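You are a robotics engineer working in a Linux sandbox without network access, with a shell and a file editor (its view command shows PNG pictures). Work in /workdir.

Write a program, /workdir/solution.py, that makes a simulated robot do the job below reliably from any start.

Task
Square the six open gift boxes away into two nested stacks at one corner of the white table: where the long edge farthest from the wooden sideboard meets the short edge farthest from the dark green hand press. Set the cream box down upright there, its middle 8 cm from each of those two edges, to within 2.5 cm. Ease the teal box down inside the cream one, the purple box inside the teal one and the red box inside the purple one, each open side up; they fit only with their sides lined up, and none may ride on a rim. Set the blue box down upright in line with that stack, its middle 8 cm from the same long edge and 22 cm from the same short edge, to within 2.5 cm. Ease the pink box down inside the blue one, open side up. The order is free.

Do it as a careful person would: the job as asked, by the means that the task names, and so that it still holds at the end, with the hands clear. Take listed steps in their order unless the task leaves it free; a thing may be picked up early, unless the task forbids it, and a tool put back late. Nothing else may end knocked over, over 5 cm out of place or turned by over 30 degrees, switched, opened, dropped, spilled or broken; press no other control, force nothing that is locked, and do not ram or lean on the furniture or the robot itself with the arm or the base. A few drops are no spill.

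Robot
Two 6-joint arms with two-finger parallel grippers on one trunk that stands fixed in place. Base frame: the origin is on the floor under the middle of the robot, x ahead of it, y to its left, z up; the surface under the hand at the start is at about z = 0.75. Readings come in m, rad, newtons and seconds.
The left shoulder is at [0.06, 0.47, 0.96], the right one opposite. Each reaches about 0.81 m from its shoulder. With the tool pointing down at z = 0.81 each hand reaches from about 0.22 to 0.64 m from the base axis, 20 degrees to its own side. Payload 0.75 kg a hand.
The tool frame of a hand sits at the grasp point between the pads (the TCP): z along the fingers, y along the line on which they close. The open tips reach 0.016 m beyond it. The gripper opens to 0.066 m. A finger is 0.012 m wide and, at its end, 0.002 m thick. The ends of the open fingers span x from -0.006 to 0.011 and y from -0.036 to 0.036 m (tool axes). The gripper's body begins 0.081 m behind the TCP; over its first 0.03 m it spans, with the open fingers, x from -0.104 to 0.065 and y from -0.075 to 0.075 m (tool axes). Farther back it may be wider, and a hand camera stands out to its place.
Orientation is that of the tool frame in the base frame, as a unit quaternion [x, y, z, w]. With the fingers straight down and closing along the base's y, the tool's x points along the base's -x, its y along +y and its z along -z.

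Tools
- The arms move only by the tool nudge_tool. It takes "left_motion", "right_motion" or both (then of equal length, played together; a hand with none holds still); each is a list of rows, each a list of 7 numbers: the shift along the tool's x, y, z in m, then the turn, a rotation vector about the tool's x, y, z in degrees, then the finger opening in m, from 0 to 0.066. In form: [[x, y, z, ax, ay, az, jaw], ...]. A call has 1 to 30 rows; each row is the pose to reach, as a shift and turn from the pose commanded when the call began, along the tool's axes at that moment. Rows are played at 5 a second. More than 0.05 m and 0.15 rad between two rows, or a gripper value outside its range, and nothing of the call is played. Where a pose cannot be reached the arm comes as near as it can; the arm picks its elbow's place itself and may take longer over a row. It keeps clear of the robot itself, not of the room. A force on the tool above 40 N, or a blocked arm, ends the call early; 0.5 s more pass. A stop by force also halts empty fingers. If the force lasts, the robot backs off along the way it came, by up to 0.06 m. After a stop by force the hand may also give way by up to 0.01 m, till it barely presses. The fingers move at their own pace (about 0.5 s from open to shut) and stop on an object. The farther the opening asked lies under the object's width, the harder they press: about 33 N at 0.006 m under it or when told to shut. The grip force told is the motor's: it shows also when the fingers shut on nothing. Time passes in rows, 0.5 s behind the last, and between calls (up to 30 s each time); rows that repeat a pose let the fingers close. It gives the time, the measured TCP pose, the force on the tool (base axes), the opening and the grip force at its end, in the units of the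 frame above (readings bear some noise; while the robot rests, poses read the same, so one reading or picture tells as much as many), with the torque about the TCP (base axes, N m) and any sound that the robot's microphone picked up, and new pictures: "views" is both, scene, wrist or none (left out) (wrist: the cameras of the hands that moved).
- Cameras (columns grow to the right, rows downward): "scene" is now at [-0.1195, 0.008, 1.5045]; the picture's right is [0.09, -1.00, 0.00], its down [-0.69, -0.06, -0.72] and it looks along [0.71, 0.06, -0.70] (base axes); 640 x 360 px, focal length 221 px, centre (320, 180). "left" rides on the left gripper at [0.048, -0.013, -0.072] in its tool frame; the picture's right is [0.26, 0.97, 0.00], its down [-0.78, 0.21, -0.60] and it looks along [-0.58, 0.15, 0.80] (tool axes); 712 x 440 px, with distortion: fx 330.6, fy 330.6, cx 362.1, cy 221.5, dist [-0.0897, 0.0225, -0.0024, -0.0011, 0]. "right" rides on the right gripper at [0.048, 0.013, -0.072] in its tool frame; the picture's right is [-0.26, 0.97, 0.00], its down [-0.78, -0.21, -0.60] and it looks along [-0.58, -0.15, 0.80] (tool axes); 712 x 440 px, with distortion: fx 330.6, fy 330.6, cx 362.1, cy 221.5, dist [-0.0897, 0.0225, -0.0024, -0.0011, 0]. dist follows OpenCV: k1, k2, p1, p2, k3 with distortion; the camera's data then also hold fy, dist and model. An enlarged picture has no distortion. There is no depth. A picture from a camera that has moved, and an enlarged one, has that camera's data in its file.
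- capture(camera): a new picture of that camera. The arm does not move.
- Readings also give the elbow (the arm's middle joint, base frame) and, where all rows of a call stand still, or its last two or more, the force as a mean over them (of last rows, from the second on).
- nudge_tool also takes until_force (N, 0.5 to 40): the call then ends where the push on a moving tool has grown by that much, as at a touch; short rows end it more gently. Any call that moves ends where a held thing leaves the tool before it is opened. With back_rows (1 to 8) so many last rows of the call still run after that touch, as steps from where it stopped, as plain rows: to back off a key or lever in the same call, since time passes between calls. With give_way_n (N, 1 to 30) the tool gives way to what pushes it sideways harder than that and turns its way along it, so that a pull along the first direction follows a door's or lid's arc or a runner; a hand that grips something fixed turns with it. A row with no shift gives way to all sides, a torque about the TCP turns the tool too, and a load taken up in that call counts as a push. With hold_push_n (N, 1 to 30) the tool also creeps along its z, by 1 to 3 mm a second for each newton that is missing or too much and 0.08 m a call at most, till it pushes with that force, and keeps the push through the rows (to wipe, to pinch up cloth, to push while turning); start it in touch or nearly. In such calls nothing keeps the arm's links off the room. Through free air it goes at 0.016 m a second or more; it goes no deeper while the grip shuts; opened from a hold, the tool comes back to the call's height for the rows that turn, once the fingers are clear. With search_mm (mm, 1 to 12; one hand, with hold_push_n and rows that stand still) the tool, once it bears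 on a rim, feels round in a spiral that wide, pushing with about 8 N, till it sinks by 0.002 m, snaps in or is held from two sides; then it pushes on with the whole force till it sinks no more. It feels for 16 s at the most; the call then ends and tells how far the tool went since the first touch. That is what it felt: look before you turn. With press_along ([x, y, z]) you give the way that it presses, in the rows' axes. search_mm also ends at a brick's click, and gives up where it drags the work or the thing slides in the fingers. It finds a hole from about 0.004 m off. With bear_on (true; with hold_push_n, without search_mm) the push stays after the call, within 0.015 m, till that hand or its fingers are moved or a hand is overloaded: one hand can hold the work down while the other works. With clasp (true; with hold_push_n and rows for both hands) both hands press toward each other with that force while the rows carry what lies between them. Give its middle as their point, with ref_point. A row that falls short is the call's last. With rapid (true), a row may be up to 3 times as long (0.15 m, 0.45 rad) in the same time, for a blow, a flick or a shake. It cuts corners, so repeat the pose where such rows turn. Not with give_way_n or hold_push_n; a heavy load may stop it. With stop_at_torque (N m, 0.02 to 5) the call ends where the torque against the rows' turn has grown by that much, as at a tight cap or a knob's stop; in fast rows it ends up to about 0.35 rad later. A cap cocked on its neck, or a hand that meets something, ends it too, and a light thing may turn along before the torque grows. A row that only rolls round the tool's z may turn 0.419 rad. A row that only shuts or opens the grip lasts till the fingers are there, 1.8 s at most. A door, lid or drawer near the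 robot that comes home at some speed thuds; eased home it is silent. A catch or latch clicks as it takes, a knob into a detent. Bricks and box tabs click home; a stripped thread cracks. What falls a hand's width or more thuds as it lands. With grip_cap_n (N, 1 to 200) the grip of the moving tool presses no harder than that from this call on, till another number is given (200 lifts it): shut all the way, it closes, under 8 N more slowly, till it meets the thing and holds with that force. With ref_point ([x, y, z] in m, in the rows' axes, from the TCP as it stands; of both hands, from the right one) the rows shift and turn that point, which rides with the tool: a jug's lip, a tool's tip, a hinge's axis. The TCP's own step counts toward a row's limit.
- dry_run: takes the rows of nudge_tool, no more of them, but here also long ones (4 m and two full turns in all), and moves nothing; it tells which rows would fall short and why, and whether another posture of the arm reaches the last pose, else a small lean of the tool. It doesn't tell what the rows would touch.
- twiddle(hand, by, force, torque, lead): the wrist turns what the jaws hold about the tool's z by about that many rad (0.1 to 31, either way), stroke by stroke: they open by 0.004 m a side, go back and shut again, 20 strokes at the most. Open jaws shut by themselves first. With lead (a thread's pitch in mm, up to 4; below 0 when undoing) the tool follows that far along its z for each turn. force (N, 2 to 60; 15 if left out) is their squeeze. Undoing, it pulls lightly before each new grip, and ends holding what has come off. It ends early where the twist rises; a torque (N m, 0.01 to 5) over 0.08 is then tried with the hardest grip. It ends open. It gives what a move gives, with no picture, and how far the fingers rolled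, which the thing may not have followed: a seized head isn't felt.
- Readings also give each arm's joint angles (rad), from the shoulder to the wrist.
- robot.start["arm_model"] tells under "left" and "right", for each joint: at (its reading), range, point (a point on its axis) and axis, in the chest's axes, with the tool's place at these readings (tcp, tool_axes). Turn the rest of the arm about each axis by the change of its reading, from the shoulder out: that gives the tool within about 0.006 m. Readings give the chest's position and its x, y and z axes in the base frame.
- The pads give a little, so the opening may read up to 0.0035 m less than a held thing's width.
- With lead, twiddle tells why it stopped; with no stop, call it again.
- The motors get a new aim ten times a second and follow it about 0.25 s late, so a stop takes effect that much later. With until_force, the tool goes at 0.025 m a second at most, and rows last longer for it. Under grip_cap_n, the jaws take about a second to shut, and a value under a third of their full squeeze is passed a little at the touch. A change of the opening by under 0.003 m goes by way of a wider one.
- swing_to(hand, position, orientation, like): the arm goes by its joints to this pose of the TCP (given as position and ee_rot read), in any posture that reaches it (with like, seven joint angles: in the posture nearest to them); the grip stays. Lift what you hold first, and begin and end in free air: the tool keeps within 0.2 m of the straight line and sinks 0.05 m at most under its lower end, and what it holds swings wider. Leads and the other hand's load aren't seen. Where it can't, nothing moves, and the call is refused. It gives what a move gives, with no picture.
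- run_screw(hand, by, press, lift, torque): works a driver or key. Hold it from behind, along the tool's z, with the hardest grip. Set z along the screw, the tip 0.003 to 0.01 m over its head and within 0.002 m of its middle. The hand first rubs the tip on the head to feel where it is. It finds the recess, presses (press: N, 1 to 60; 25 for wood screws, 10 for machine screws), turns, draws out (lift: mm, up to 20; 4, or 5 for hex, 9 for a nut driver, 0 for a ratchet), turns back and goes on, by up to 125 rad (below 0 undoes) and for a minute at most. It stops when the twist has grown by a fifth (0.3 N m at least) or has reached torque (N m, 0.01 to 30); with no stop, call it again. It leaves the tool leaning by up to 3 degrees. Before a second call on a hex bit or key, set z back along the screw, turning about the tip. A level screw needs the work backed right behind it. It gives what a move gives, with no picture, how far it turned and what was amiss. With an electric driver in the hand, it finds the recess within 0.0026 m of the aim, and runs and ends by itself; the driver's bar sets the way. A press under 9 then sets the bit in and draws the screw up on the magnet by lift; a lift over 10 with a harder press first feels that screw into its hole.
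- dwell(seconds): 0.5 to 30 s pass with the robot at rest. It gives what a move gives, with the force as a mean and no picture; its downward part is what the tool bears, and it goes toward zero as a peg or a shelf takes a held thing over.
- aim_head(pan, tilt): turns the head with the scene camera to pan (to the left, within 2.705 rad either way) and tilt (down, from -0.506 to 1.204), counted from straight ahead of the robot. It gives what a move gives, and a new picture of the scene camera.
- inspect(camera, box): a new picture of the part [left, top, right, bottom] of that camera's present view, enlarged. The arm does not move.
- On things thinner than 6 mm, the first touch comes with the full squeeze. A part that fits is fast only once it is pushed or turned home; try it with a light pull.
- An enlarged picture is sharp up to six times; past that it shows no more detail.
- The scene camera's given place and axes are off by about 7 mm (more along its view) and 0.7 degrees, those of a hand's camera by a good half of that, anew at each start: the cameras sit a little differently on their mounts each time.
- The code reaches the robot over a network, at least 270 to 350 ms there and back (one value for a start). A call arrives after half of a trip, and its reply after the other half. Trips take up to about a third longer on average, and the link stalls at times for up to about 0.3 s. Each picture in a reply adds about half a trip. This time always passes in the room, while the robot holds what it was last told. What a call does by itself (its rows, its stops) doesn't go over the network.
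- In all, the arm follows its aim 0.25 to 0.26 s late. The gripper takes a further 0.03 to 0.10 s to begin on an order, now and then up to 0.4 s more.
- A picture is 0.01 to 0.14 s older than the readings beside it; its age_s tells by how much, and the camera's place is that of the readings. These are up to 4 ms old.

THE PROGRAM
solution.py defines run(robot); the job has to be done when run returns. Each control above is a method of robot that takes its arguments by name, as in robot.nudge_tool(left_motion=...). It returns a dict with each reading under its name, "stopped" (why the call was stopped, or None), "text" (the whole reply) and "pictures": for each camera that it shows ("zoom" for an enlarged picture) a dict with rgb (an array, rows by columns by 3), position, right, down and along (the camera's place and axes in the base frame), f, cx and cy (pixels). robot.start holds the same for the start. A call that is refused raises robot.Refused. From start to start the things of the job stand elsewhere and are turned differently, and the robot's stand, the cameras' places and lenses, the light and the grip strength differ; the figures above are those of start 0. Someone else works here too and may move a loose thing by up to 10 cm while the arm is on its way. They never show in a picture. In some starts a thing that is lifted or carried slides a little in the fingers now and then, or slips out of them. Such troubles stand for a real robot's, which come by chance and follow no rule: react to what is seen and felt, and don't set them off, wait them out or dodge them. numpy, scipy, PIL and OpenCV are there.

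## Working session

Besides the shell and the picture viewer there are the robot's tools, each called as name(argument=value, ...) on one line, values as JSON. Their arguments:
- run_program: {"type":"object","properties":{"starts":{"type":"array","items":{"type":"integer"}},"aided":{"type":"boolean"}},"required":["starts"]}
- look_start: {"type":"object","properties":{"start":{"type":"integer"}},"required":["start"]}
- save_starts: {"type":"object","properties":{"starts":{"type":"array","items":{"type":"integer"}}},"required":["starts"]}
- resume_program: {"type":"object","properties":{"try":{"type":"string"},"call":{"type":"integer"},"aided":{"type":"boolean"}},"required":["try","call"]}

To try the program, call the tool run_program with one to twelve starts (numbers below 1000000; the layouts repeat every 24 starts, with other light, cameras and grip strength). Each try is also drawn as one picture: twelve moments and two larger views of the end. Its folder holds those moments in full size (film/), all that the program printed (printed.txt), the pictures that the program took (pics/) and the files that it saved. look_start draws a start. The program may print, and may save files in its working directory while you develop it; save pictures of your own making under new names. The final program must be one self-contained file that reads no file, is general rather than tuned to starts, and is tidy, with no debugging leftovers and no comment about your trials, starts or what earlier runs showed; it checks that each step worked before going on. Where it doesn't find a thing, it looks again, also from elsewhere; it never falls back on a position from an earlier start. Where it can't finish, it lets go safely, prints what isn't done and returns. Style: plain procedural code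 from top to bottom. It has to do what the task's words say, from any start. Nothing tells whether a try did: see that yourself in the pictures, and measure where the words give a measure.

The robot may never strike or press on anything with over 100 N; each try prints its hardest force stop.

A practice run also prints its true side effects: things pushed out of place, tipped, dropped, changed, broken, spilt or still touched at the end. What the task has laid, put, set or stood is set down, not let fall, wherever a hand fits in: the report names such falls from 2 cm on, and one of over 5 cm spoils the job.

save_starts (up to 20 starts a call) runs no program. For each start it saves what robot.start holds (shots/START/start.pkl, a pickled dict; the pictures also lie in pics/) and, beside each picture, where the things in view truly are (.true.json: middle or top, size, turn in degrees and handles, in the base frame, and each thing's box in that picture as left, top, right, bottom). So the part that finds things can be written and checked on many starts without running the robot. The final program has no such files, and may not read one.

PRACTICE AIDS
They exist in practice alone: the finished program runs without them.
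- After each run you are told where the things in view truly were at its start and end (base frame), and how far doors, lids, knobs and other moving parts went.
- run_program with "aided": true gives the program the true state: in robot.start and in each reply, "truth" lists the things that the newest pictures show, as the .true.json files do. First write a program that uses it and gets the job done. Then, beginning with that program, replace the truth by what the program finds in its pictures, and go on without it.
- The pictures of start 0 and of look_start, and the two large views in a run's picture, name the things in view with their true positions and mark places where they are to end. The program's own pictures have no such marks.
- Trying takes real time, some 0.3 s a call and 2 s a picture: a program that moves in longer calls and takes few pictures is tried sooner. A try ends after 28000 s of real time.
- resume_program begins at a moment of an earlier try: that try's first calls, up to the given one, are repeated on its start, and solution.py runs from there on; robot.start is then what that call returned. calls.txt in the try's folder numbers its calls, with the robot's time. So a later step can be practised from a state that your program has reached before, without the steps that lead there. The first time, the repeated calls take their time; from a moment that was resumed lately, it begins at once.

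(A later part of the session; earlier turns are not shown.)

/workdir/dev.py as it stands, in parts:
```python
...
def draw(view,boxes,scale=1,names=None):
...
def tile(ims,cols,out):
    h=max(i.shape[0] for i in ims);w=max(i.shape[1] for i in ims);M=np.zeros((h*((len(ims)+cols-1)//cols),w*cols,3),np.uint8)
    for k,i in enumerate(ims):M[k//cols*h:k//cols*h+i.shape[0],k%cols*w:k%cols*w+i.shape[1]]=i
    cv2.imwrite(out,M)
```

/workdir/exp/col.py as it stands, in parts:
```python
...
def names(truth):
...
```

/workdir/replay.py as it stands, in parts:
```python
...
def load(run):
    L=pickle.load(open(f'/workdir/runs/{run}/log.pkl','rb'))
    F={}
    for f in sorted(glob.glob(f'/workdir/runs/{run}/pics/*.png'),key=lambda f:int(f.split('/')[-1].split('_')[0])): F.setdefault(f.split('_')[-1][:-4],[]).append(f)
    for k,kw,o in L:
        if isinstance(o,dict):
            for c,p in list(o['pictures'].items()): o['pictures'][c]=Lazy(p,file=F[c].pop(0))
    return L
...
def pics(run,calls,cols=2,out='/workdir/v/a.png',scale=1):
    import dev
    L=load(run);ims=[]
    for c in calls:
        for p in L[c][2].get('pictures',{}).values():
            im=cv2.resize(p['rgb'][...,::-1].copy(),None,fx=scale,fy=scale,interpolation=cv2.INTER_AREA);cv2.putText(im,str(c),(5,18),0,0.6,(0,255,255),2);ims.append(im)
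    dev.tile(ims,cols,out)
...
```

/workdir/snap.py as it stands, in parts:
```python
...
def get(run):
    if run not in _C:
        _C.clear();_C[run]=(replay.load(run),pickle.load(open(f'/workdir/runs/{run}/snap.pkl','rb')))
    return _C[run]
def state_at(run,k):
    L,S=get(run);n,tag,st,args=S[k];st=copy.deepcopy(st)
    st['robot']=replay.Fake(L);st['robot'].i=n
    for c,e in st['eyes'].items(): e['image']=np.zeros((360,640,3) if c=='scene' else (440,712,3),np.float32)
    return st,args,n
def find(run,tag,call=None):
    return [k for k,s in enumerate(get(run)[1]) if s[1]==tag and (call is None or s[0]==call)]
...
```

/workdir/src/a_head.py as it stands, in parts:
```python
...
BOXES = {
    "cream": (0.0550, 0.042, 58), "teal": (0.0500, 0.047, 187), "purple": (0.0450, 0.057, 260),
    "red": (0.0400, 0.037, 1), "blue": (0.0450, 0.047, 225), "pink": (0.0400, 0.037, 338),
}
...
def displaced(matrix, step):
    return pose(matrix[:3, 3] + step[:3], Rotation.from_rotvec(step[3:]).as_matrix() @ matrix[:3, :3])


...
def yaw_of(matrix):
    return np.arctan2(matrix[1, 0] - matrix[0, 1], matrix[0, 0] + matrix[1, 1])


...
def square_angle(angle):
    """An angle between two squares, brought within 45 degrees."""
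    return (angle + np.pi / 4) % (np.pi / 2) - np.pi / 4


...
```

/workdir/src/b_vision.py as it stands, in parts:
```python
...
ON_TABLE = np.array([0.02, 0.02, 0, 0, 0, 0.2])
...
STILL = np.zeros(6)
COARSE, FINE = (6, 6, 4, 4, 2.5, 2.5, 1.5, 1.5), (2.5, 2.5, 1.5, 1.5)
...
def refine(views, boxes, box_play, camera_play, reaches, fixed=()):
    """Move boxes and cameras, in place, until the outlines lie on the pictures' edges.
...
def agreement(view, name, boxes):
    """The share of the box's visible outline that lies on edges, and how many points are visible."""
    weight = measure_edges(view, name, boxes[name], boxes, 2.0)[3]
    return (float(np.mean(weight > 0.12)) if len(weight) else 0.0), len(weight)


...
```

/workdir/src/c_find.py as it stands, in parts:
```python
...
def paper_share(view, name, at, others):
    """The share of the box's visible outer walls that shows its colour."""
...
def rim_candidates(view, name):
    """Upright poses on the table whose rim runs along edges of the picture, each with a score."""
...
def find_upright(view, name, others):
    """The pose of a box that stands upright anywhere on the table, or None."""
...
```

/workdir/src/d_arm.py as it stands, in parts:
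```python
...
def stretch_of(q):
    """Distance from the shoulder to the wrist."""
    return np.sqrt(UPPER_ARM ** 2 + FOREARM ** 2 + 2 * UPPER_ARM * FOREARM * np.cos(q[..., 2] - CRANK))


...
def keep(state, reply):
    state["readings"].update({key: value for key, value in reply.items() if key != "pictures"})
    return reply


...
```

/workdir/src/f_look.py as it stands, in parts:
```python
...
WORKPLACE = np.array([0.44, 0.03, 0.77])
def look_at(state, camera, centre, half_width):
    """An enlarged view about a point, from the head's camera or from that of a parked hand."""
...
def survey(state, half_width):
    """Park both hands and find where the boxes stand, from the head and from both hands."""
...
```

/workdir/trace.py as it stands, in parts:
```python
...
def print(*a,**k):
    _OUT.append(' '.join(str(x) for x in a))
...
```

```bash
cd /workdir && cat snap.py replay.py dev.py bench2.py t15.py t16.py; ls runs | tail -20; ls
```

```text
"""Offline access to snapshots: state at the entry of survey/sight/check_grip/watch_load, with a fake robot that replays the next calls."""
import pickle,copy,replay,dev,numpy as np
from dev import *
U=np.array([1e3]*3+[57.3]*3)
_C={}
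def get(run):
    if run not in _C:
        _C.clear();_C[run]=(replay.load(run),pickle.load(open(f'/workdir/runs/{run}/snap.pkl','rb')))
    return _C[run]
def state_at(run,k):
    L,S=get(run);n,tag,st,args=S[k];st=copy.deepcopy(st)
    st['robot']=replay.Fake(L);st['robot'].i=n
    for c,e in st['eyes'].items(): e['image']=np.zeros((360,640,3) if c=='scene' else (440,712,3),np.float32)
    return st,args,n
def find(run,tag,call=None):
    return [k for k,s in enumerate(get(run)[1]) if s[1]==tag and (call is None or s[0]==call)]
def failing(run,tag):
    S=get(run)[1];return [k for k in find(run,tag) if k+1==len(S) or S[k+1][1]=='survey']
"""replay.py RUN : run the present sources against the logged replies of a run (same order of calls needed)."""
import pickle,sys,glob,cv2,numpy as np
class Lazy(dict):
    def __getitem__(s,k): return cv2.imread(s.get('file'))[...,::-1].copy() if k=='rgb' else dict.__getitem__(s,k)
def load(run):
    L=pickle.load(open(f'/workdir/runs/{run}/log.pkl','rb'))
    F={}
    for f in sorted(glob.glob(f'/workdir/runs/{run}/pics/*.png'),key=lambda f:int(f.split('/')[-1].split('_')[0])): F.setdefault(f.split('_')[-1][:-4],[]).append(f)
    for k,kw,o in L:
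        if isinstance(o,dict):
            for c,p in list(o['pictures'].items()): o['pictures'][c]=Lazy(p,file=F[c].pop(0))
    return L
class End(BaseException): pass
class Fake:
    replay=1
    class Refused(Exception): pass
    def __init__(s,L,last=None): s.L=L;s.i=0;s.start=L[0][2];s.last=last or len(L)-1
    def __getattr__(s,k):
        def f(**kw):
            s.i+=1
            if s.i>s.last or s.L[s.i][0]!=k: raise End(f'replay ends at {s.i}: {k}')
            o=s.L[s.i][2]
            if isinstance(o,str): raise s.Refused(o)
            return o
        return f
def pics(run,calls,cols=2,out='/workdir/v/a.png',scale=1):
    import dev
    L=load(run);ims=[]
    for c in calls:
        for p in L[c][2].get('pictures',{}).values():
            im=cv2.resize(p['rgb'][...,::-1].copy(),None,fx=scale,fy=scale,interpolation=cv2.INTER_AREA);cv2.putText(im,str(c),(5,18),0,0.6,(0,255,255),2);ims.append(im)
    dev.tile(ims,cols,out)
if __name__=='__main__':
    pics(sys.argv[1],[int(a) for a in sys.argv[4:]],int(sys.argv[2]),scale=float(sys.argv[3]))
import pickle,glob,sys,time,numpy as np,cv2
np.set_printoptions(precision=2,suppress=True,linewidth=190)
for _f in sorted(glob.glob('/workdir/src/*.py')): exec(compile(open(_f).read(),_f,'exec'))
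def tnames(truth):
    out={};sm=[]
    for t in truth:
        n={'large':'cream','wide':'teal','tall':'purple','medium':'blue'}.get(t['name'].split()[0]) if 'gift' in t['name'] else None
        if n: out[n]=t
        elif t['name']=='small gift box': sm.append(t)
    sm.sort(key=lambda t:t['centre'][0])
    if len(sm)==2: out['red'],out['pink']=sm
    return {n:upright(t['centre'][0],t['centre'][1],np.radians(t['yaw'])) for n,t in out.items()}
def draw(view,boxes,scale=1,names=None):
    im=np.clip(view['image']*190,0,255).astype(np.uint8)[...,::-1].copy()
    im[view['free']<0.5,0]=90
    im=cv2.resize(im,None,fx=scale,fy=scale,interpolation=cv2.INTER_CUBIC)
    for n in (names or boxes):
        P,off,o,w=measure_edges(view,n,boxes[n],boxes,2.0)
        for p,ww in zip(project(view,P),w):
            cv2.circle(im,tuple(np.round(((p+0.5)*scale-0.5)*16).astype(int).tolist()),20,(0,255,0) if ww>0.12 else (0,0,255),-1,cv2.LINE_AA,4)
    return im
def tile(ims,cols,out):
    h=max(i.shape[0] for i in ims);w=max(i.shape[1] for i in ims);M=np.zeros((h*((len(ims)+cols-1)//cols),w*cols,3),np.uint8)
    for k,i in enumerate(ims):M[k//cols*h:k//cols*h+i.shape[0],k%cols*w:k%cols*w+i.shape[1]]=i
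    cv2.imwrite(out,M)
"""Shares of true boxes and of falsely supposed nests in all logged surveys."""
import snap,dev,sys,glob,os,multiprocessing as mp
from snap import *
cv2.setNumThreads(1)
_la=dev.look_at
def look(state,camera,centre,hw):
    r=state['robot']
    if r.i+1<len(r.L) and r.L[r.i+1][0]=='inspect' and r.L[r.i+1][1]['camera']==camera:
        v=_la(state,camera,centre,hw)
        if camera=='scene': state.setdefault('wide',v)
        return v
    return state['wide']
dev.look_at=look
def park(state,hand):
    r=state['robot']
    while r.L[r.i+1][0]!='inspect':
        r.i+=1;keep(state,r.L[r.i][2])
        if r.L[r.i][0]=='swing_to': state[r.L[r.i][1]['hand']]['aimed']=False
dev.park=park
def one(run):
    L=get(run)[0];R=[];S=find(run,'survey')
    for k in S[:12]:
        st,args,n=state_at(run,k);before=set(st['boxes']);ins=dict(st['inside'])
        fa=dev.find_anyhow;called=[]
        dev.find_anyhow=lambda v,m,o:called.append(m)
        V=dev.survey(st,*args);dev.find_anyhow=fa;B=st['boxes']
        if called: print(run,n,'missing',called)
        for m in B: R.append((run,n,m,'nest' if m in st['inside'] else 'true',dev.support(V,[m],B)))
        for m,h in HOSTS.items():
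            if m not in st['inside'] and h in B:
                F={**B,m:raised(B[h],FLOOR)};dev.refine(V,F,{m:ON_TABLE/4},[STILL]*len(V),COARSE[2:]+FINE)
                R.append((run,n,m,'false',dev.support(V,[m],F)*(np.linalg.norm((F[m]-B[h])[:2,3])<0.0055)))
    return R
runs=[r.split('/')[1] for r in sorted(glob.glob('runs/%s*/snap.pkl'%os.environ.get('RUNS','01[45]')))]
with mp.Pool(2) as P: R=sum(P.map(one,runs,1),[])
for kind in ('true','nest','false'):
    for m in BOXES:
        r=sorted([x for x in R if x[2]==m and x[3]==kind],key=lambda x:x[4])
        if r: print(kind,m,len(r),np.percentile([x[4] for x in r],[0,5,50,95,100]),r[-1 if kind=='false' else 0][:2])
import snap,dev,sys,glob,os
from snap import *
np.set_printoptions(precision=1)
R=[]
for run in sys.argv[1:]:
    L=get(run)[0];F=failing(run,'sight')
    for k in find(run,'sight'):
        st,args,n=state_at(run,k);hand,name,span=args
        if span is True or span==90: continue
        pic=L[n][2]['pictures'][hand]
        exp=true_tool(st,hand)@st[hand]['mount'];v=make_view(pic,exp);B=st['boxes']
        place_camera(v,B,{name:ON_TABLE/20},False);a=agreement(v,name,B)
        if k in F or a[0]<0.65: print(run,n,name,'FAILED' if k in F else '','%.2f:%d'%a,difference(exp,v['camera'])*U)
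        R.append(a[0])
print(len(R),np.percentile(R,[5,25,50])*100)
import snap,dev,sys
from snap import *
# watch_load overlays: run call(s) (call = number of the second inspect)
run=sys.argv[1];ims=[];L=get(run)[0]
for call in map(int,sys.argv[2:]):
    k=find(run,'watch_load',call-2)[0];st,args,n=state_at(run,k)
    o=dev.support;keep_=[]
    def sup(views,names,boxes):
        r=o(views,names,boxes);print(call,names,'%.2f'%r,[agreement(v,names[0],boxes) for v in views]);keep_.append((views,dict(boxes)));return r
    dev.support=sup
    try: dev.watch_load(st,*args)
    except Setback as e: print(e)
    dev.support=o
    V,B=keep_[-1]
    ims+=[draw(v,B) for v in V]
tile(ims,2,'v/a.png')
013_start19
013_start9
014_start12
014_start13
014_start14
014_start15
014_start18
014_start9
015_start20
015_start21
015_start22
015_start23
015_start24
015_start25
015_start26
015_start27
015_start28
015_start29
015_start30
015_start31
bench.py
bench2.py
build.sh
dev.py
exp
exp_spread.py
mont.py
pics
replay.py
runs
shots
snap.py
solution.py
src
src_v1
start0
t1.py
t10.py
t11.py
t12.py
t13.py
t14.py
t15.py
t16.py
t17.py
t2.py
t3.py
t4.py
t5.py
t6.py
t7.py
t8.py
t9.py
tab.py
trace.py
v
```

```bash
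cd /workdir && cat > t18.py <<'EOF'
"""t18.py RUN CALL : re-run a logged survey and draw it (v/a.png)."""
import snap,dev,sys,glob,os
from snap import *
_la=dev.look_at
def look(state,camera,centre,hw):
    r=state['robot']
    if r.i+1<len(r.L) and r.L[r.i+1][0]=='inspect' and r.L[r.i+1][1]['camera']==camera:
        v=_la(state,camera,centre,hw)
        if camera=='scene': state.setdefault('wide',v)
        return v
    return state['wide']
dev.look_at=look
def park(state,hand):
    r=state['robot']
    while r.L[r.i+1][0]!='inspect':
        r.i+=1;keep(state,r.L[r.i][2])
        if r.L[r.i][0]=='swing_to': state[r.L[r.i][1]['hand']]['aimed']=False
dev.park=park
run=sys.argv[1]
S=find(run,'survey');print([get(run)[1][k][0] for k in S])
k=S[0] if len(sys.argv)<3 else find(run,'survey',int(sys.argv[2]))[0]
st,args,n=state_at(run,k)
fo=dev.forget;F={}
def forget(state,name):
    print('forget',name,state['boxes'][name][:3,3]);F[name]=state['boxes'][name];fo(state,name)
dev.forget=forget
su=dev.support
def support(views,names,boxes):
    r=su(views,names,boxes);print(names,'%.2f'%r,['%.2f:%d'%agreement(v,names[0],boxes) for v in views],boxes[names[0]][:3,3]);return r
dev.support=support
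fa=dev.find_anyhow
def anyhow(v,m,o):
    print('anyhow',m);return fa(v,m,o) if os.environ.get('ANY') else None
dev.find_anyhow=anyhow
V=dev.survey(st,*args)
B={**F,**st['boxes']}
print(st['inside'],{n:b[:3,3] for n,b in st['boxes'].items()})
tile([draw(v,B) for v in V[:int(os.environ.get('N',4))]],2,'v/a.png')
EOF
python3 t18.py 015_start20; head -12 runs/015_start20/trace.txt
```

```text
[1, 30, 61, 98, 124, 149, 175, 208, 233, 271]
['red'] 0.96 ['0.92:142', '0.87:121', '1.00:58'] [ 0.32 -0.15  0.75]
['pink'] 0.90 ['0.87:142', '0.67:127', '0.93:123'] [ 0.47 -0.11  0.75]
['blue'] 0.92 ['0.68:142', '1.00:40', '0.84:94'] [0.65 0.16 0.75]
['purple'] 0.87 ['0.79:142', '0.84:115', '0.89:142'] [0.49 0.04 0.75]
['teal'] 0.86 ['0.51:142', '0.97:142', '0.75:124'] [0.48 0.16 0.75]
['cream'] 0.45 ['0.51:174', '0.37:174', '0.39:174'] [ 0.32 -0.    0.75]
['cream'] 0.45 ['0.51:174', '0.37:174', '0.40:174', '0.00:0'] [ 0.32 -0.    0.75]
forget cream [ 0.32 -0.    0.75]
['teal'] 0.93 ['0.53:142', '0.97:142', '0.73:124', '0.90:68'] [0.48 0.16 0.75]
['purple'] 0.93 ['0.79:142', '0.84:115', '0.89:142', '0.97:78'] [0.49 0.04 0.75]
['red'] 0.96 ['0.92:142', '0.75:142', '1.00:58', '0.00:0'] [ 0.32 -0.15  0.75]
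['blue'] 0.88 ['0.74:142', '0.93:40', '0.83:94', '0.74:142'] [0.65 0.16 0.75]
['pink'] 0.90 ['0.87:142', '0.67:127', '0.93:123', '0.00:0'] [ 0.47 -0.11  0.75]
anyhow cream
{} {'red': array([ 0.32, -0.15,  0.75]), 'pink': array([ 0.47, -0.11,  0.75]), 'blue': array([0.65, 0.16, 0.75]), 'purple': array([0.49, 0.04, 0.75]), 'teal': array([0.48, 0.16, 0.75])}
#12 survey t=18 corner [240. 232.] {} errL [10.  -2.1 -2.8  2.4  3.  -1.7] errR [ 7.2  0.3 -3.4 -1.1  1.5 -0.1]
      red [ 317.4 -153.5  750. ] 2.4 tilt 0.0 0.89:142/0.86:120/1.00:59/0.00:0/0.00:0/0.83:95
      pink [ 471.3 -106.   750. ] -15.7 tilt 0.0 0.79:142/0.60:127/0.93:113/0.00:0/0.74:142/0.95:83
      blue [654.5 164.9 750. ] -30.7 tilt 0.0 0.52:142/0.17:29/0.70:82/0.56:142/0.81:89/0.00:0
      purple [493.9  35.2 750. ] 9.4 tilt 0.0 0.55:142/0.79:117/0.68:142/0.49:74/0.59:138/0.59:44
      cream [327.3  -3.6 750. ] -23.7 tilt 0.0 0.72:174/0.58:174/0.71:174/0.00:0/0.96:47/0.71:174
      teal [479.1 158.1 750. ] -3.4 tilt 0.0 0.54:142/0.48:142/0.59:123/0.85:66/0.68:142/0.54:61
#12 SHIFT cream -> [320. 152.] left cost 0.1 lean 0 q [ 1.1  0.7  1.4 -0.   1.  -0.9] [ 1.   0.4  2.  -0.   0.8 -0.6] mount [-5.7 -3.3  4. ] {-1: 1, 1: 1}
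#13   sight cream 0.95:128 err [16.8  4.3 -5.5  3.4 -1.1 -1.3] miss [ 7.1  5.6 93.   1.  -4.3  0.2]
#14   sight cream 0.80:100 err [15.   4.8 -6.   3.3 -1.8 -1.8] miss [-0.8 -0.  48.  -0.3 -1.  -0. ]
#15   sight cream 0.80:87 err [14.8  4.5 -6.1  3.4 -1.8 -2.1] miss [-1.1  1.8 24.2  0.5  0.1 -0.3]
#16   sight cream 0.94:68 err [14.4  4.9 -5.8  3.5 -1.7 -2.1] miss [ 0.1 -0.9  1.1 -0.   0.  -0.3]
```

View /workdir/v/a.png

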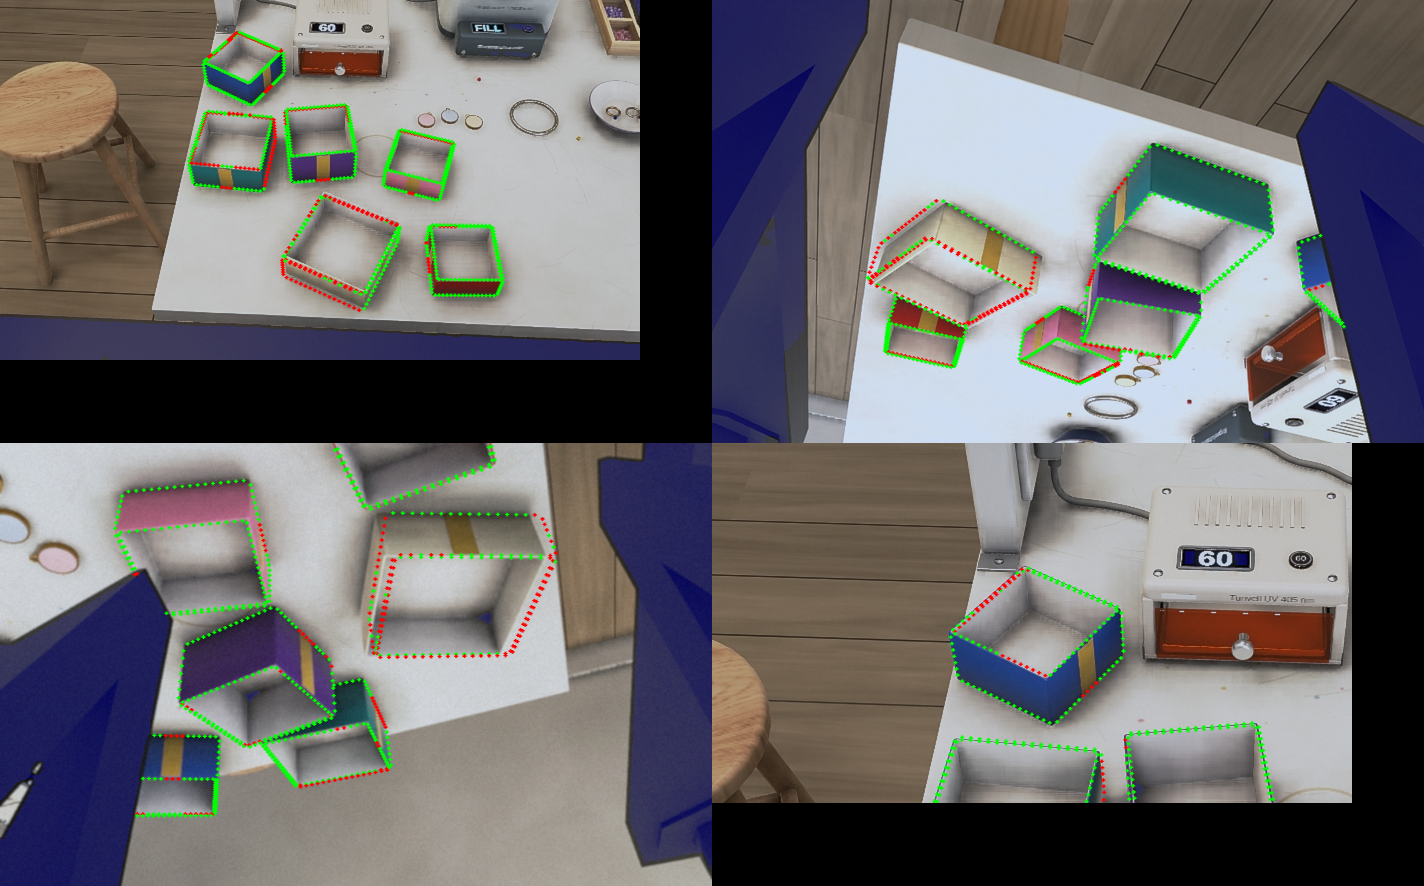

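```bash
cd /workdir && cat > t19.py <<'EOF'
import snap,dev,sys,glob,os
from snap import *
np.set_printoptions(precision=1)
run='015_start20'
k=find(run,'survey')[0];st,args,n=state_at(run,k);L=get(run)[0]
r=st['robot']
while r.L[r.i+1][0]!='inspect': r.i+=1
v=look_at(st,'scene',WORKPLACE,0.45)
B={}
for name in sorted(BOXES,key=BOXES.get)[:-1]: B[name]=find_upright(v,name,B)
name='cream'
ranked = sorted(((score * paper_share(v, name, at, B), score,at) for score, at in rim_candidates(v, name)),key=lambda c: -c[0])
for s,s0,at in ranked[:5]:
    b={**B,name:at};refine([v], b, {name: ON_TABLE}, [STILL], COARSE[2:])
    print('%.2f %.2f'%(s,s0),at[:2,3]*1e3,np.degrees(square_angle(yaw_of(at))),'->',b[name][:2,3]*1e3,agreement(v,name,b))
at=ranked[0][2]
for dx in (-6,0,6):
  for dy in (-6,0,6):
    b={**B,name:displaced(at,np.r_[dx,dy,0,0,0,0]/1e3)};refine([v], b, {name: ON_TABLE}, [STILL], COARSE[2:])
    print(dx,dy,'->',b[name][:2,3]*1e3,agreement(v,name,b))
print([t for t in L[0][2]['truth'] if 'large' in t['name']])
EOF
python3 t19.py; python3 t18.py 015_start30 166
```

```text
0.70 0.70 [322.  -2.] -24.999999999999996 -> [323.4  -1.6] (0.4367816091954023, 174)
0.61 0.66 [458. 164.] 0.0 -> [459.1 167.2] (0.3588235294117647, 170)
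0.51 0.53 [306. -20.] -24.999999999999996 -> [307.5 -20.3] (0.3160919540229885, 174)
0.48 0.52 [ 794. -472.] 0.0 -> [ 796.6 -466.9] (0.3963963963963964, 111)
0.46 0.49 [ 308. -164.] 0.0 -> [ 308.7 -166.2] (0.21264367816091953, 174)
-6 -6 -> [314.8  -4.8] (0.3505747126436782, 174)
-6 0 -> [317.5   1. ] (0.5, 174)
-6 6 -> [317.6   1.3] (0.5229885057471264, 174)
0 -6 -> [321.3  -5.6] (0.27586206896551724, 174)
0 0 -> [323.5  -1.6] (0.43103448275862066, 174)
0 6 -> [318.5   2.1] (0.4827586206896552, 174)
6 -6 -> [329.7  -4.2] (0.5804597701149425, 174)
6 0 -> [329.8  -3.8] (0.6551724137931034, 174)
6 6 -> [330.7  -2.1] (0.5574712643678161, 174)
[{'name': 'large gift box', 'centre': [0.317, -0.004, 0.771], 'size': [0.111, 0.111, 0.042], 'yaw': -24.0, 'tilt': 0, 'foot_top_z': [0.75, 0.792]}]
[1, 26, 59, 97, 122, 157, 166, 176, 186, 192, 201, 206, 211, 220, 225, 248, 283]
['pink'] 0.95 ['0.81:142', '0.94:142', '0.95:133'] [ 0.53 -0.05  0.75]
['blue'] 0.59 ['0.73:142', '0.45:53', '0.38:55'] [0.64 0.15 0.75]
['red'] 0.42 ['0.42:142', '0.00:0', '0.00:0'] [0.77 0.09 0.75]
['cream'] 0.86 ['0.72:142', '0.94:142', '0.77:142', '0.00:0', '0.68:142', '0.00:0'] [0.36 0.21 0.75]
['teal'] 0.97 ['0.89:45', '0.99:84', '0.96:78', '0.00:0', '0.91:45', '0.00:0'] [0.36 0.21 0.75]
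['purple'] 0.86 ['0.83:102', '0.77:115', '0.89:108', '0.00:0', '0.55:102', '0.00:0'] [0.36 0.21 0.76]
['red'] 0.42 ['0.40:142', '0.00:0', '0.00:0', '0.41:142', '0.00:0', '0.42:142'] [0.78 0.09 0.75]
forget red [0.78 0.09 0.75]
['blue'] 0.62 ['0.74:142', '0.42:53', '0.34:56', '0.51:142', '0.00:0', '0.44:101'] [0.64 0.15 0.75]
['pink'] 0.97 ['0.80:142', '0.94:142', '0.95:133', '1.00:42', '0.00:0', '0.00:0'] [ 0.53 -0.05  0.75]
anyhow red
{'teal': 'cream', 'purple': 'teal'} {'pink': array([ 0.53, -0.05,  0.75]), 'blue': array([0.64, 0.15, 0.75]), 'purple': array([0.36, 0.21, 0.76]), 'teal': array([0.36, 0.21, 0.75]), 'cream': array([0.36, 0.21, 0.75])}
```

View /workdir/v/a.png

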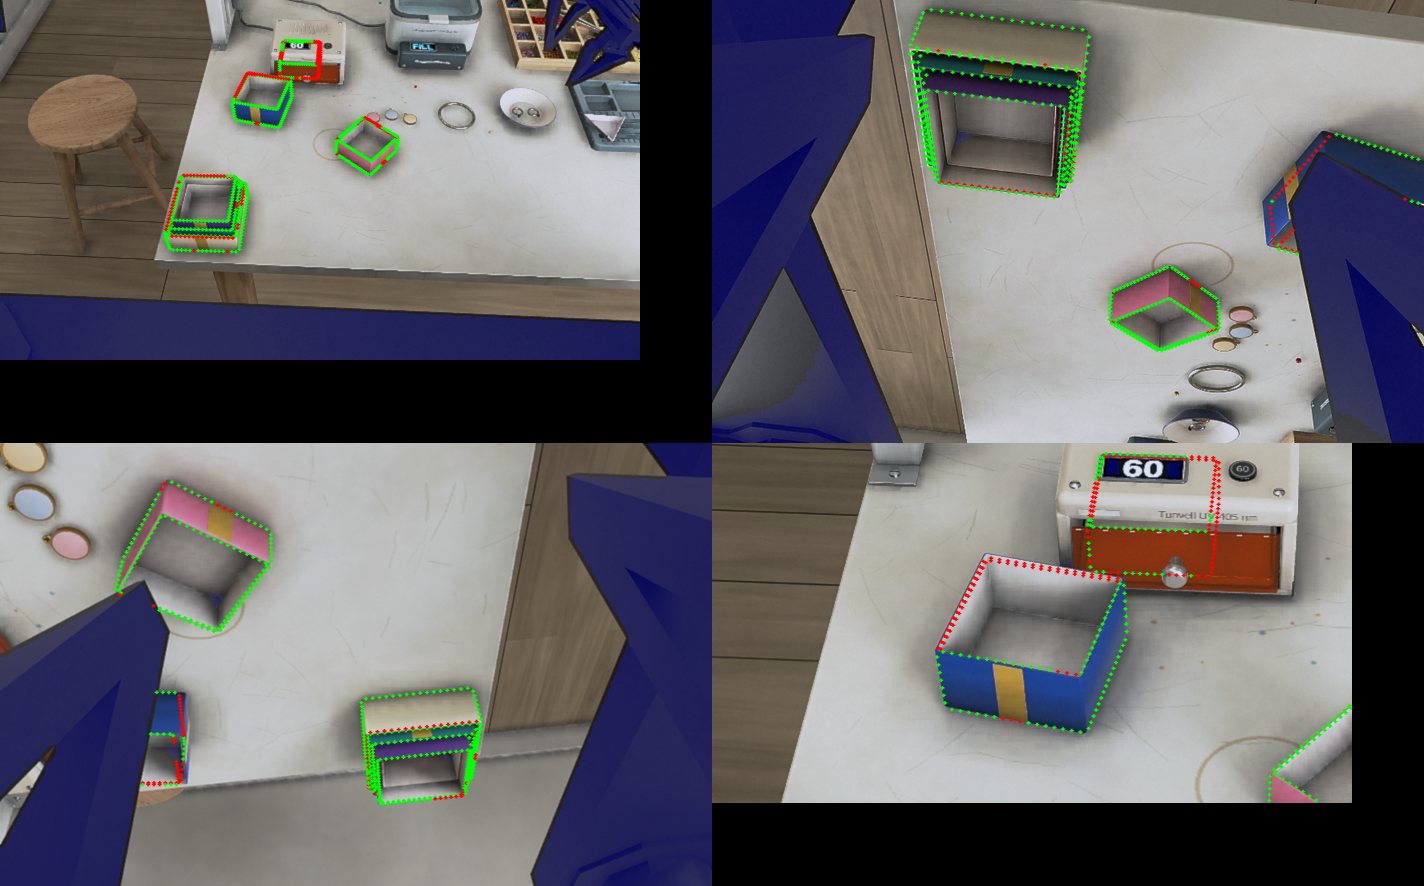

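```bash
cd /workdir && grep -n "SHIFT\|STOP\|Setback\|survey" runs/015_start22/trace.txt | cut -c1-260; cat t8.py; ls shots | tr '\n' ' '
```

```text
1:#11 survey t=16 corner [287.3 330. ] {} errL [ 8.   3.1 -3.2  5.5  1.6 -0. ] errR [ 0.4  2.5 -5.8 -2.7 -1.6  0.2]
8:#11 SHIFT cream -> [366.7 249.4] left cost 0.0 lean 0 q [ 1.   0.6  1.7 -0.   0.9 -0.8] [ 0.7  0.3  2.2 -0.   0.7 -0.9] mount [-4.4  1.1  0.9] {-1: 1, 1: 1}
20:#38 survey t=71 corner [287.3 330. ] {} errL [ 6.8  1.8 -5.2  5.4  1.3  0.1] errR [ 3.4  1.  -5.3 -2.4 -1.4  0.5]
27:#38 SHIFT blue -> [ 353.7 -190.5] left cost 24.2 lean 48 q [ 0.5  1.2  0.7 -0.6  0.5  0.8] [ 1.1  1.   1.   0.8  0.5 -1.1] mount [-4.4  1.1  0.9] {-1: 1, 1: 1}
39:   STOP 51 stopped in row 4 (left hand): the force on the tool passed its limit at 40 N (the readings are from after the stop); the commanded pose is now the measured one
40:   STOP 52 stopped in row 3 (left hand): the force on the tool passed its limit at 40 N (the readings are from after the stop); the commanded pose is now the measured one
41:Setback: the left arm was stopped: stopped in row 3 (left hand): the force on the tool passed its limit at 40 N (the readings are from after the stop); the commanded pose is now the measured one
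42:#62 survey t=135 corner [287.3 330. ] {} errL [ 6.9  2.  -6.1  5.3  1.5  0.2] errR [ 4.   1.1 -5.3 -2.4 -1.5  0.6]
49:#62 SHIFT blue -> [ 353.7 -190.5] left cost 25.0 lean 48 q [ 0.5  1.1  0.8 -0.7  0.5  0.8] [ 1.1  1.   1.   0.8  0.5 -1.1] mount [-4.4  1.1  0.9] {-1: 2, 1: 1}
54:Setback: the blue box is not where it was
55:#77 survey t=188 corner [287.3 330. ] {} errL [ 6.4  2.2 -8.4  5.3  1.3  0.2] errR [ 3.9  0.9 -4.8 -2.4 -1.6  0.5]
62:#77 SHIFT blue -> [ 353.7 -190.5] left cost 26.4 lean 48 q [ 0.5  1.1  0.8 -0.7  0.5  0.8] [ 1.1  1.   1.   0.8  0.5 -1.1] mount [-5.6  1.4 -2. ] {-1: 3, 1: 2}
74:#105 survey t=263 corner [287.3 330. ] {} errL [ 6.   2.5 -8.9  5.3  1.4  0.1] errR [ 4.4  1.4 -4.8 -2.4 -1.5  0.5]
81:#105 SHIFT teal -> cream left cost 0.0 lean 0 q [ 0.5  0.6  1.6 -0.   1.  -1.1] [ 0.7  0.3  2.1 -0.   0.7 -0.9] mount [-5.6  1.5 -2. ] {-1: 4, 1: 2}
94:#137 survey t=324 corner [287.3 330. ] {'teal': 'cream'} errL [ 6.2  2.7 -9.2  5.3  1.4  0.2] errR [ 4.5  1.2 -5.1 -2.3 -1.5  0.6]
101:#137 SHIFT purple -> teal left cost 1.4 lean 16 q [ 0.7  0.8  1.2 -0.2  0.9 -2.2] [ 0.6  0.2  2.3 -0.4  0.5 -2.2] mount [-5.6  1.5 -1.9] {-1: 5, 1: 2}
115:#169 survey t=386 corner [287.3 330. ] {'teal': 'cream', 'purple': 'teal'} errL [  5.1   1.7 -10.6   5.3   1.5   0.2] errR [ 4.6  1.5 -5.3 -2.4 -1.5  0.7]
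122:#169 SHIFT red -> purple left cost 3.3 lean 16 q [ 1.1  0.9  1.1 -0.2  1.  -2.3] [ 0.7  0.3  2.2 -0.4  0.5 -2.1] mount [-5.6  1.5 -1.9] {-1: 6, 1: 2}
137:#202 survey t=454 corner [287.3 330. ] {'teal': 'cream', 'purple': 'teal', 'red': 'purple'} errL [ 6.1  1.6 -8.   5.2  1.3  0.2] errR [ 4.5  0.9 -1.7 -2.7 -1.3  0.6]
144:#202 SHIFT blue -> [365.8 109.4] right cost 3.6 lean 32 q [ 0.6  0.3  2.3  1.2  0.5 -2. ] [ 1.1  0.9  1.1  0.4  0.7 -0.8] mount [4.4 1.1 0.3] {-1: 1, 1: 1}
155:#226 survey t=499 corner [287.3 330. ] {'teal': 'cream', 'purple': 'teal', 'red': 'purple'} errL [ 5.8  1.9 -8.   5.   1.4  0.6] errR [ 6.9  0.3 -0.1 -2.9 -1.1  0.9]
162:#226 SHIFT pink -> [354.9 -10.5] right cost 5.9 lean 24 q [ 0.8  0.9  1.  -0.3  0.8 -2.4] [ 1.1  0.7  1.6 -0.5  0.8 -1.6] mount [4.4 1.2 0.3] {-1: 2, 1: 2}
174:#251 survey t=550 corner [287.3 330. ] {'teal': 'cream', 'purple': 'teal', 'red': 'purple'} errL [ 7.9  0.9 -7.2  5.2  1.6  0.1] errR [ 4.9  2.1 -4.4 -2.6 -1.2  0.6]
181:#251 SHIFT pink -> blue left cost 1.1 lean 8 q [1.  0.9 1.1 0.1 1.  2.5] [0.8 0.6 1.7 0.1 0.8 2.3] mount [-4.4  1.1  0.9] {-1: 7, 1: 3}
195:#286 survey t=622 corner [287.3 330. ] {'teal': 'cream', 'purple': 'teal', 'red': 'purple', 'pink': 'blue'} errL [ 7.5  1.  -8.5  5.   1.8  0.4] errR [ 7.2  1.7 -0.2 -2.9 -1.1  0.8]
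from dev import *
import json
def layout(s):
    T={}
    for c in ('scene','left','right'):
      for ss in (s,s+24):
        if ss<40:
          for t in json.load(open(f'shots/{ss}/pics/000_{c}.true.json'))['things']: T[(t['name'],tuple(t.get('centre',t.get('top'))))]=t
    st=[t for t in T.values() if t['name'].startswith('table')]
    top=st[0]['top'] if st else {7:[0.46,-0.65],17:[0.36,-0.65]}[s]
    return tnames(list(T.values())),upright(top[0]-0.13,top[1]+0.98,0)
def desc(pl):
    g=pl[2];return '%s%.1f/%d'%(pl[1][0],pl[0],round(np.degrees(np.arccos(-g[2,2])))) if pl[1] else 'none'
if __name__=='__main__':
  for s in range(24):
    B,c=layout(s);S={'boxes':B,'corner':c,'inside':{}};o=[];t0=time.time()
    for n in ['cream','teal','purple','red','blue','pink']:
        d=plan_carry(S,n,B[n],goal_of(S,n),HOSTS.get(n));x=n[:2]+':'+desc(d)
        if d[0]>4:
            r=plan_by_way_of_spot(S,n,[]);x+='|'+desc(r)
            if r[1]:x+='+'+desc(plan_carry(S,n,r[3],goal_of(S,n),HOSTS.get(n)))
        B[n]=goal_of(S,n)
        if n in HOSTS:S['inside'][n]=HOSTS[n]
        o.append(x)
    print(s,' '.join(o[1:]),'%.0fs'%(time.time()-t0))
0 1 10 11 12 13 14 15 16 17 18 19 2 20 21 22 23 24 25 26 27 28 29 3 30 31 32 33 34 35 36 37 38 39 4 5 6 7 8 9 
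```

```bash
cd /workdir && cat > t20.py <<'EOF'
"""Force readings against stretch in all logged runs."""
import pickle,glob,numpy as np,dev
from dev import *
R=[]
for f in sorted(glob.glob('runs/01[2-9]*/log.pkl')+glob.glob('runs/0[2-9]*/log.pkl')):
    L=pickle.load(open(f,'rb'))
    for i,(k,kw,o) in enumerate(L):
        if k=='nudge_tool' and isinstance(o,dict):
            for h in ('left','right'):
                if h+'_motion' in kw:
                    q=np.delete(o[h+'_joint angles'],2);F=np.array(o[h+'_force'])
                    R.append((stretch_of(q),np.linalg.norm(F),bool(o['stopped']),q[1],f.split('/')[1],i))
                    if o['stopped']: print(f,i,h,o['stopped'][:60],'stretch %.3f'%stretch_of(q),q,F)
S=np.array([r[0] for r in R]);F=np.array([r[1] for r in R])
for a in np.arange(0.48,0.61,0.01):
    m=(S>=a)&(S<a+0.01)
    if m.any(): print('%.2f'%a,m.sum(),np.percentile(F[m],[50,90,100]))
EOF
python3 t20.py
```

```text
runs/013_start16/log.pkl 15 left stopped in row 1 (left hand): the held thing left the tool;  stretch 0.509 [ 1.17  0.57  1.34 -0.    1.22 -0.41] [ 4.1 -9.9  3.4]
runs/015_start22/log.pkl 51 left stopped in row 4 (left hand): the force on the tool passed i stretch 0.579 [ 0.42  0.98  0.8  -0.28  0.64  0.52] [-30.8  14.6   0.7]
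runs/015_start22/log.pkl 52 left stopped in row 3 (left hand): the force on the tool passed i stretch 0.577 [ 0.42  0.95  0.81 -0.3   0.63  0.53] [-30.4  14.2  -1.2]
0.48 74 [ 9.53 18.71 21.85]
0.49 107 [ 9.64 18.8  22.48]
0.50 128 [11.9  20.38 26.5 ]
0.51 222 [ 9.84 20.48 25.54]
0.52 299 [11.72 21.33 25.85]
0.53 346 [16.88 23.12 26.92]
0.54 277 [15.82 23.79 31.06]
0.55 204 [11.42 27.08 32.3 ]
0.56 66 [10.58 29.54 33.52]
0.57 55 [15.03 31.93 34.09]
0.58 14 [10.81 33.45 34.16]
0.59 1 [32.4 32.4 32.4]
```

```bash
cd /workdir && sed -n 27,54p runs/015_start22/trace.txt | cut -c1-220; python3 - <<'EOF'
import pickle,numpy as np
from dev import *
L=pickle.load(open('runs/015_start22/log.pkl','rb'))
for i in list(range(39,54))+list(range(78,92)):
    k,kw,o=L[i]
    if k=='nudge_tool' and 'left_motion' in kw:
        q=np.delete(o['left_joint angles'],2);print(i,len(kw['left_motion']),np.array(kw['left_motion'][-1]),'%.3f'%stretch_of(q),q,o['left_position'],o['left_force'],o['left_moment'])
import replay
replay.pics('015_start22',[9,44,45,50],2)
EOF
```

```text
#38 SHIFT blue -> [ 353.7 -190.5] left cost 24.2 lean 48 q [ 0.5  1.2  0.7 -0.6  0.5  0.8] [ 1.1  1.   1.   0.8  0.5 -1.1] mount [-4.4  1.1  0.9] {-1: 1, 1: 1}
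#40   sight blue 0.65:111 err [  1.5 -24.4   4.9   2.7  -2.8  -3. ] miss [-80.2 -21.8  71.7  -2.9  -3.7  -3.1]
#41   sight blue 0.69:96 err [  3.1 -22.4   5.9   3.   -3.2  -2.5] miss [-38.    3.8  34.4  -0.   -0.4   0.6]
#42   sight blue 0.68:90 err [  3.6 -21.8   7.5   3.2  -3.7  -2.1] miss [-19.8   3.   20.1   0.2  -0.2   0.4]
#43   sight blue 0.59:86 err [  4.4 -21.1   6.2   3.5  -3.1  -1.9] miss [-20.9   2.3  14.1   0.3   1.    0.3]
#44   sight blue 0.57:86 err [  4.  -22.3   6.1   3.5  -3.2  -2.1] miss [-22.4   2.   13.7   0.4   0.5   0.1]
#45   sight blue 0.51:59 err [  4.2 -22.    8.8   3.4  -4.2  -2. ] miss [ 2.1  5.3  6.4 -0.4 -1.4  0.8]
#46   sight blue 0.53:58 err [  4.2 -21.5   9.    3.5  -4.2  -1.9] miss [ 3.7  5.8  5.  -0.5 -0.5  1. ]
#47   sight blue 0.60:57 err [  3.9 -20.7   7.9   3.6  -4.   -1.8] miss [ 2.7  7.2  1.6 -0.6 -0.1  1. ]
#48   grip blue 0.00:43 w 2.1 change [0. 0. 0. 0. 0. 0.] depth 9.6 wall -1.3
#49   grip blue 0.16:55 w 2.1 change [0. 0. 0. 0. 0. 0.] depth 9.6 wall -1.3
#50   grip blue 0.16:55 w 2.1 change [0. 0. 0. 0. 0. 0.] depth 9.6 wall -1.3
   STOP 51 stopped in row 4 (left hand): the force on the tool passed its limit at 40 N (the readings are from after the stop); the commanded pose is now the measured one
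   STOP 52 stopped in row 3 (left hand): the force on the tool passed its limit at 40 N (the readings are from after the stop); the commanded pose is now the measured one
Setback: the left arm was stopped: stopped in row 3 (left hand): the force on the tool passed its limit at 40 N (the readings are from after the stop); the commanded pose is now the measured one
#62 survey t=135 corner [287.3 330. ] {} errL [ 6.9  2.  -6.1  5.3  1.5  0.2] errR [ 4.   1.1 -5.3 -2.4 -1.5  0.6]
      red [348.2 -51.2 750. ] -25.2 tilt 0.0 0.96:142/0.81:142/0.97:142/0.00:0/0.00:0/0.00:0
      pink [528.8 -12.8 750. ] 12.1 tilt 0.0 0.76:142/0.81:107/0.92:93/0.71:142/0.00:0/0.00:0
      purple [531.8 103.7 750. ] 6.4 tilt 0.0 0.55:142/0.62:123/0.73:121/0.68:142/0.56:97/0.00:8
      cream [366.2 248.9 750. ] 0.1 tilt 0.0 0.79:174/0.89:174/0.94:174/1.00:25/0.98:55/0.00:0
      teal [513.7 234.4 750. ] -1.2 tilt 0.0 0.51:142/0.41:91/0.66:125/0.47:97/0.58:142/0.00:0
      blue [742.3 234.2 754. ] -6.2 tilt 2.0 0.58:142/0.00:2/0.19:64/0.75:20/0.67:12/0.81:133
#62 SHIFT blue -> [ 353.7 -190.5] left cost 25.0 lean 48 q [ 0.5  1.1  0.8 -0.7  0.5  0.8] [ 1.1  1.   1.   0.8  0.5 -1.1] mount [-4.4  1.1  0.9] {-1: 2, 1: 1}
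#64   sight blue 0.55:102 err [  0.3 -21.9   4.    1.3  -2.2  -4.5] miss [-79.9 -22.2  71.2  -3.9  -3.3  -5. ]
#65   sight blue 0.53:92 err [  1.9 -22.1   6.5   1.5  -3.2  -4.5] miss [-37.5   4.9  35.3   0.2  -0.7   0.1]
#66   sight blue 0.49:86 err [  2.1 -22.1   6.7   1.8  -3.3  -4.5] miss [-20.2   3.1  20.5   0.4  -0.5   0.3]
#67   sight blue 0.44:85 err [  2.3 -21.6   6.7   1.8  -3.3  -4.3] miss [-18.3   2.4  19.8   0.1  -0.6   0.3]
Setback: the blue box is not where it was
39 30 [ -0.21   0.33   0.21 -47.22 -26.6  -67.22   0.07] 0.496 [ 0.46  0.66  1.42 -0.92  0.4   1.1 ] [0.6535, 0.2464, 0.8856] [-15.7, 8.6, 4.5] [0.2, 0.2, 0.36]
40 6 [ 0.01 -0.04  0.01  4.85 -1.56 -4.33  0.07] 0.502 [ 0.5   0.72  1.38 -1.01  0.33  1.3 ] [0.6527, 0.2044, 0.8686] [-12.5, 6.2, 4.1] [0.32, 0.06, 0.31]
41 9 [ 0.01  0.03  0.05 -4.38  4.39 -0.54  0.02] 0.539 [ 0.44  0.9   1.14 -0.72  0.41  0.97] [0.6928, 0.2283, 0.8295] [-21.0, 11.1, 4.8] [-0.2, -0.23, -0.23]
42 5 [ 0.   -0.    0.02  0.63  0.32  0.32  0.02] 0.557 [ 0.43  0.99  1.   -0.61  0.44  0.85] [0.7106, 0.2268, 0.815] [-25.1, 13.2, 5.4] [-0.15, -0.26, -0.23]
43 4 [ 0.01 -0.    0.    0.61  1.35  0.54  0.02] 0.556 [ 0.43  0.99  1.01 -0.58  0.43  0.83] [0.7088, 0.226, 0.8097] [4.5, -4.0, 4.2] [0.27, 0.27, 0.19]
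44 4 [-0.03 -0.   -0.02  1.17 -3.25 -0.42  0.02] 0.554 [ 0.43  0.98  1.03 -0.61  0.42  0.85] [0.7074, 0.2262, 0.809] [26.8, -12.9, -9.1] [0.15, 0.31, 0.26]
45 6 [ 0.02  0.01  0.04 -0.98  1.69  0.02  0.02] 0.574 [ 0.41  1.09  0.85 -0.54  0.46  0.78] [0.732, 0.229, 0.8002] [-28.7, 15.3, 9.0] [-0.3, -0.31, -0.3]
46 4 [ 0.   -0.    0.    0.18  1.09  0.1   0.02] 0.577 [ 0.41  1.11  0.82 -0.49  0.48  0.73] [0.7334, 0.2289, 0.7987] [-27.8, 16.6, 9.2] [-0.39, -0.28, -0.26]
47 4 [ 0.01 -0.    0.    0.43  1.07  0.61  0.02] 0.576 [ 0.4   1.11  0.83 -0.49  0.47  0.72] [0.7326, 0.2302, 0.7953] [5.4, 2.7, 9.0] [-0.08, 0.46, 0.13]
48 3 [ 0.  0.  0.  0. -0.  0.  0.] 0.576 [ 0.41  1.11  0.83 -0.48  0.48  0.7 ] [0.7295, 0.2234, 0.7924] [-17.8, 10.7, 8.9] [-0.05, -0.48, -0.18]
49 12 [-0.1  -0.01 -0.09  1.01 -3.62 -0.66  0.  ] 0.578 [ 0.41  0.98  0.81 -0.36  0.62  0.58] [0.7271, 0.2212, 0.8734] [-2.5, 1.1, -9.7] [-0.13, -0.33, -0.13]
50 4 [ 0.03  0.01  0.03 -0.1   4.24 -0.46  0.  ] 0.581 [ 0.41  1.    0.77 -0.3   0.65  0.52] [0.7286, 0.2216, 0.8693] [-31.1, 13.6, -1.1] [-0.1, -0.28, -0.08]
51 27 [ 0.3  -0.42 -0.26 63.3  -0.08 56.31  0.  ] 0.579 [ 0.42  0.98  0.8  -0.28  0.64  0.52] [0.722, 0.2139, 0.8732] [-30.8, 14.6, 0.7] [-0.11, -0.29, -0.09]
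52 30 [ 0.24 -0.35 -0.21 52.22 -1.64 47.91  0.  ] 0.577 [ 0.42  0.95  0.81 -0.3   0.63  0.53] [0.721, 0.2098, 0.8856] [-30.4, 14.2, -1.2] [-0.15, -0.3, -0.1]
53 3 [ 0.    0.   -0.   -0.    0.   -0.    0.02] 0.577 [ 0.42  0.95  0.81 -0.3   0.64  0.53] [0.7213, 0.2099, 0.886] [-21.8, 9.5, 0.4] [-0.21, -0.2, -0.05]
78 30 [ -0.22   0.32   0.21 -46.71 -27.21 -65.96   0.07] 0.495 [ 0.48  0.65  1.43 -0.94  0.4   1.12] [0.6473, 0.2327, 0.8898] [-16.0, 8.8, 4.1] [0.18, 0.19, 0.39]
79 6 [ 0.01 -0.04  0.01  4.97 -1.45 -4.31  0.07] 0.501 [ 0.53  0.71  1.39 -1.02  0.32  1.31] [0.6458, 0.1925, 0.873] [-14.1, 9.5, 5.9] [0.18, 0.16, 0.34]
80 9 [ 0.01  0.04  0.05 -4.62  4.75  0.01  0.02] 0.532 [ 0.47  0.86  1.2  -0.75  0.4   1.01] [0.68, 0.2176, 0.8326] [-20.8, 10.9, 6.2] [-0.21, -0.26, -0.27]
81 6 [ 0.   -0.    0.02  0.62  0.28 -0.04  0.02] 0.549 [ 0.45  0.96  1.07 -0.66  0.42  0.91] [0.6975, 0.2162, 0.8138] [-21.0, 10.8, 6.6] [0.29, 0.19, 0.23]
82 6 [-0.   -0.    0.03  0.49 -0.04  0.01  0.02] 0.570 [ 0.44  1.08  0.88 -0.55  0.46  0.78] [0.7204, 0.2133, 0.7983] [-11.7, 6.1, 7.2] [0.15, 0.27, 0.22]
83 3 [-0. -0. -0.  0. -0.  0.  0.] 0.570 [ 0.44  1.08  0.88 -0.56  0.46  0.78] [0.7208, 0.2135, 0.7984] [-10.0, 5.2, 5.0] [0.01, -0.03, -0.03]
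84 12 [-0.09 -0.01 -0.08  0.6  -2.59 -0.21  0.  ] 0.572 [ 0.43  0.95  0.87 -0.42  0.59  0.62] [0.7197, 0.2139, 0.8758] [-2.7, 0.9, -10.3] [-0.17, -0.32, -0.15]
85 4 [ 0.02  0.    0.02  0.28  4.03 -0.53  0.  ] 0.576 [ 0.43  0.95  0.82 -0.34  0.63  0.56] [0.7213, 0.2142, 0.8842] [-30.0, 14.0, 0.0] [-0.12, -0.37, -0.15]
86 27 [ 0.29 -0.41 -0.26 63.05 -0.24 55.27  0.  ] 0.539 [ 1.09  0.82  1.15  0.86  0.52 -1.06] [0.3061, -0.16, 0.8786] [-12.4, 22.2, 2.0] [-0.19, -0.1, 0.32]
89 11 [ 0.03  0.02  0.05 -1.32 -0.55  0.13  0.  ] 0.555 [ 1.08  0.99  1.02  0.93  0.48 -1.15] [0.3213, -0.1744, 0.8225] [-11.8, 20.0, 7.2] [0.22, 0.21, -0.35]
```

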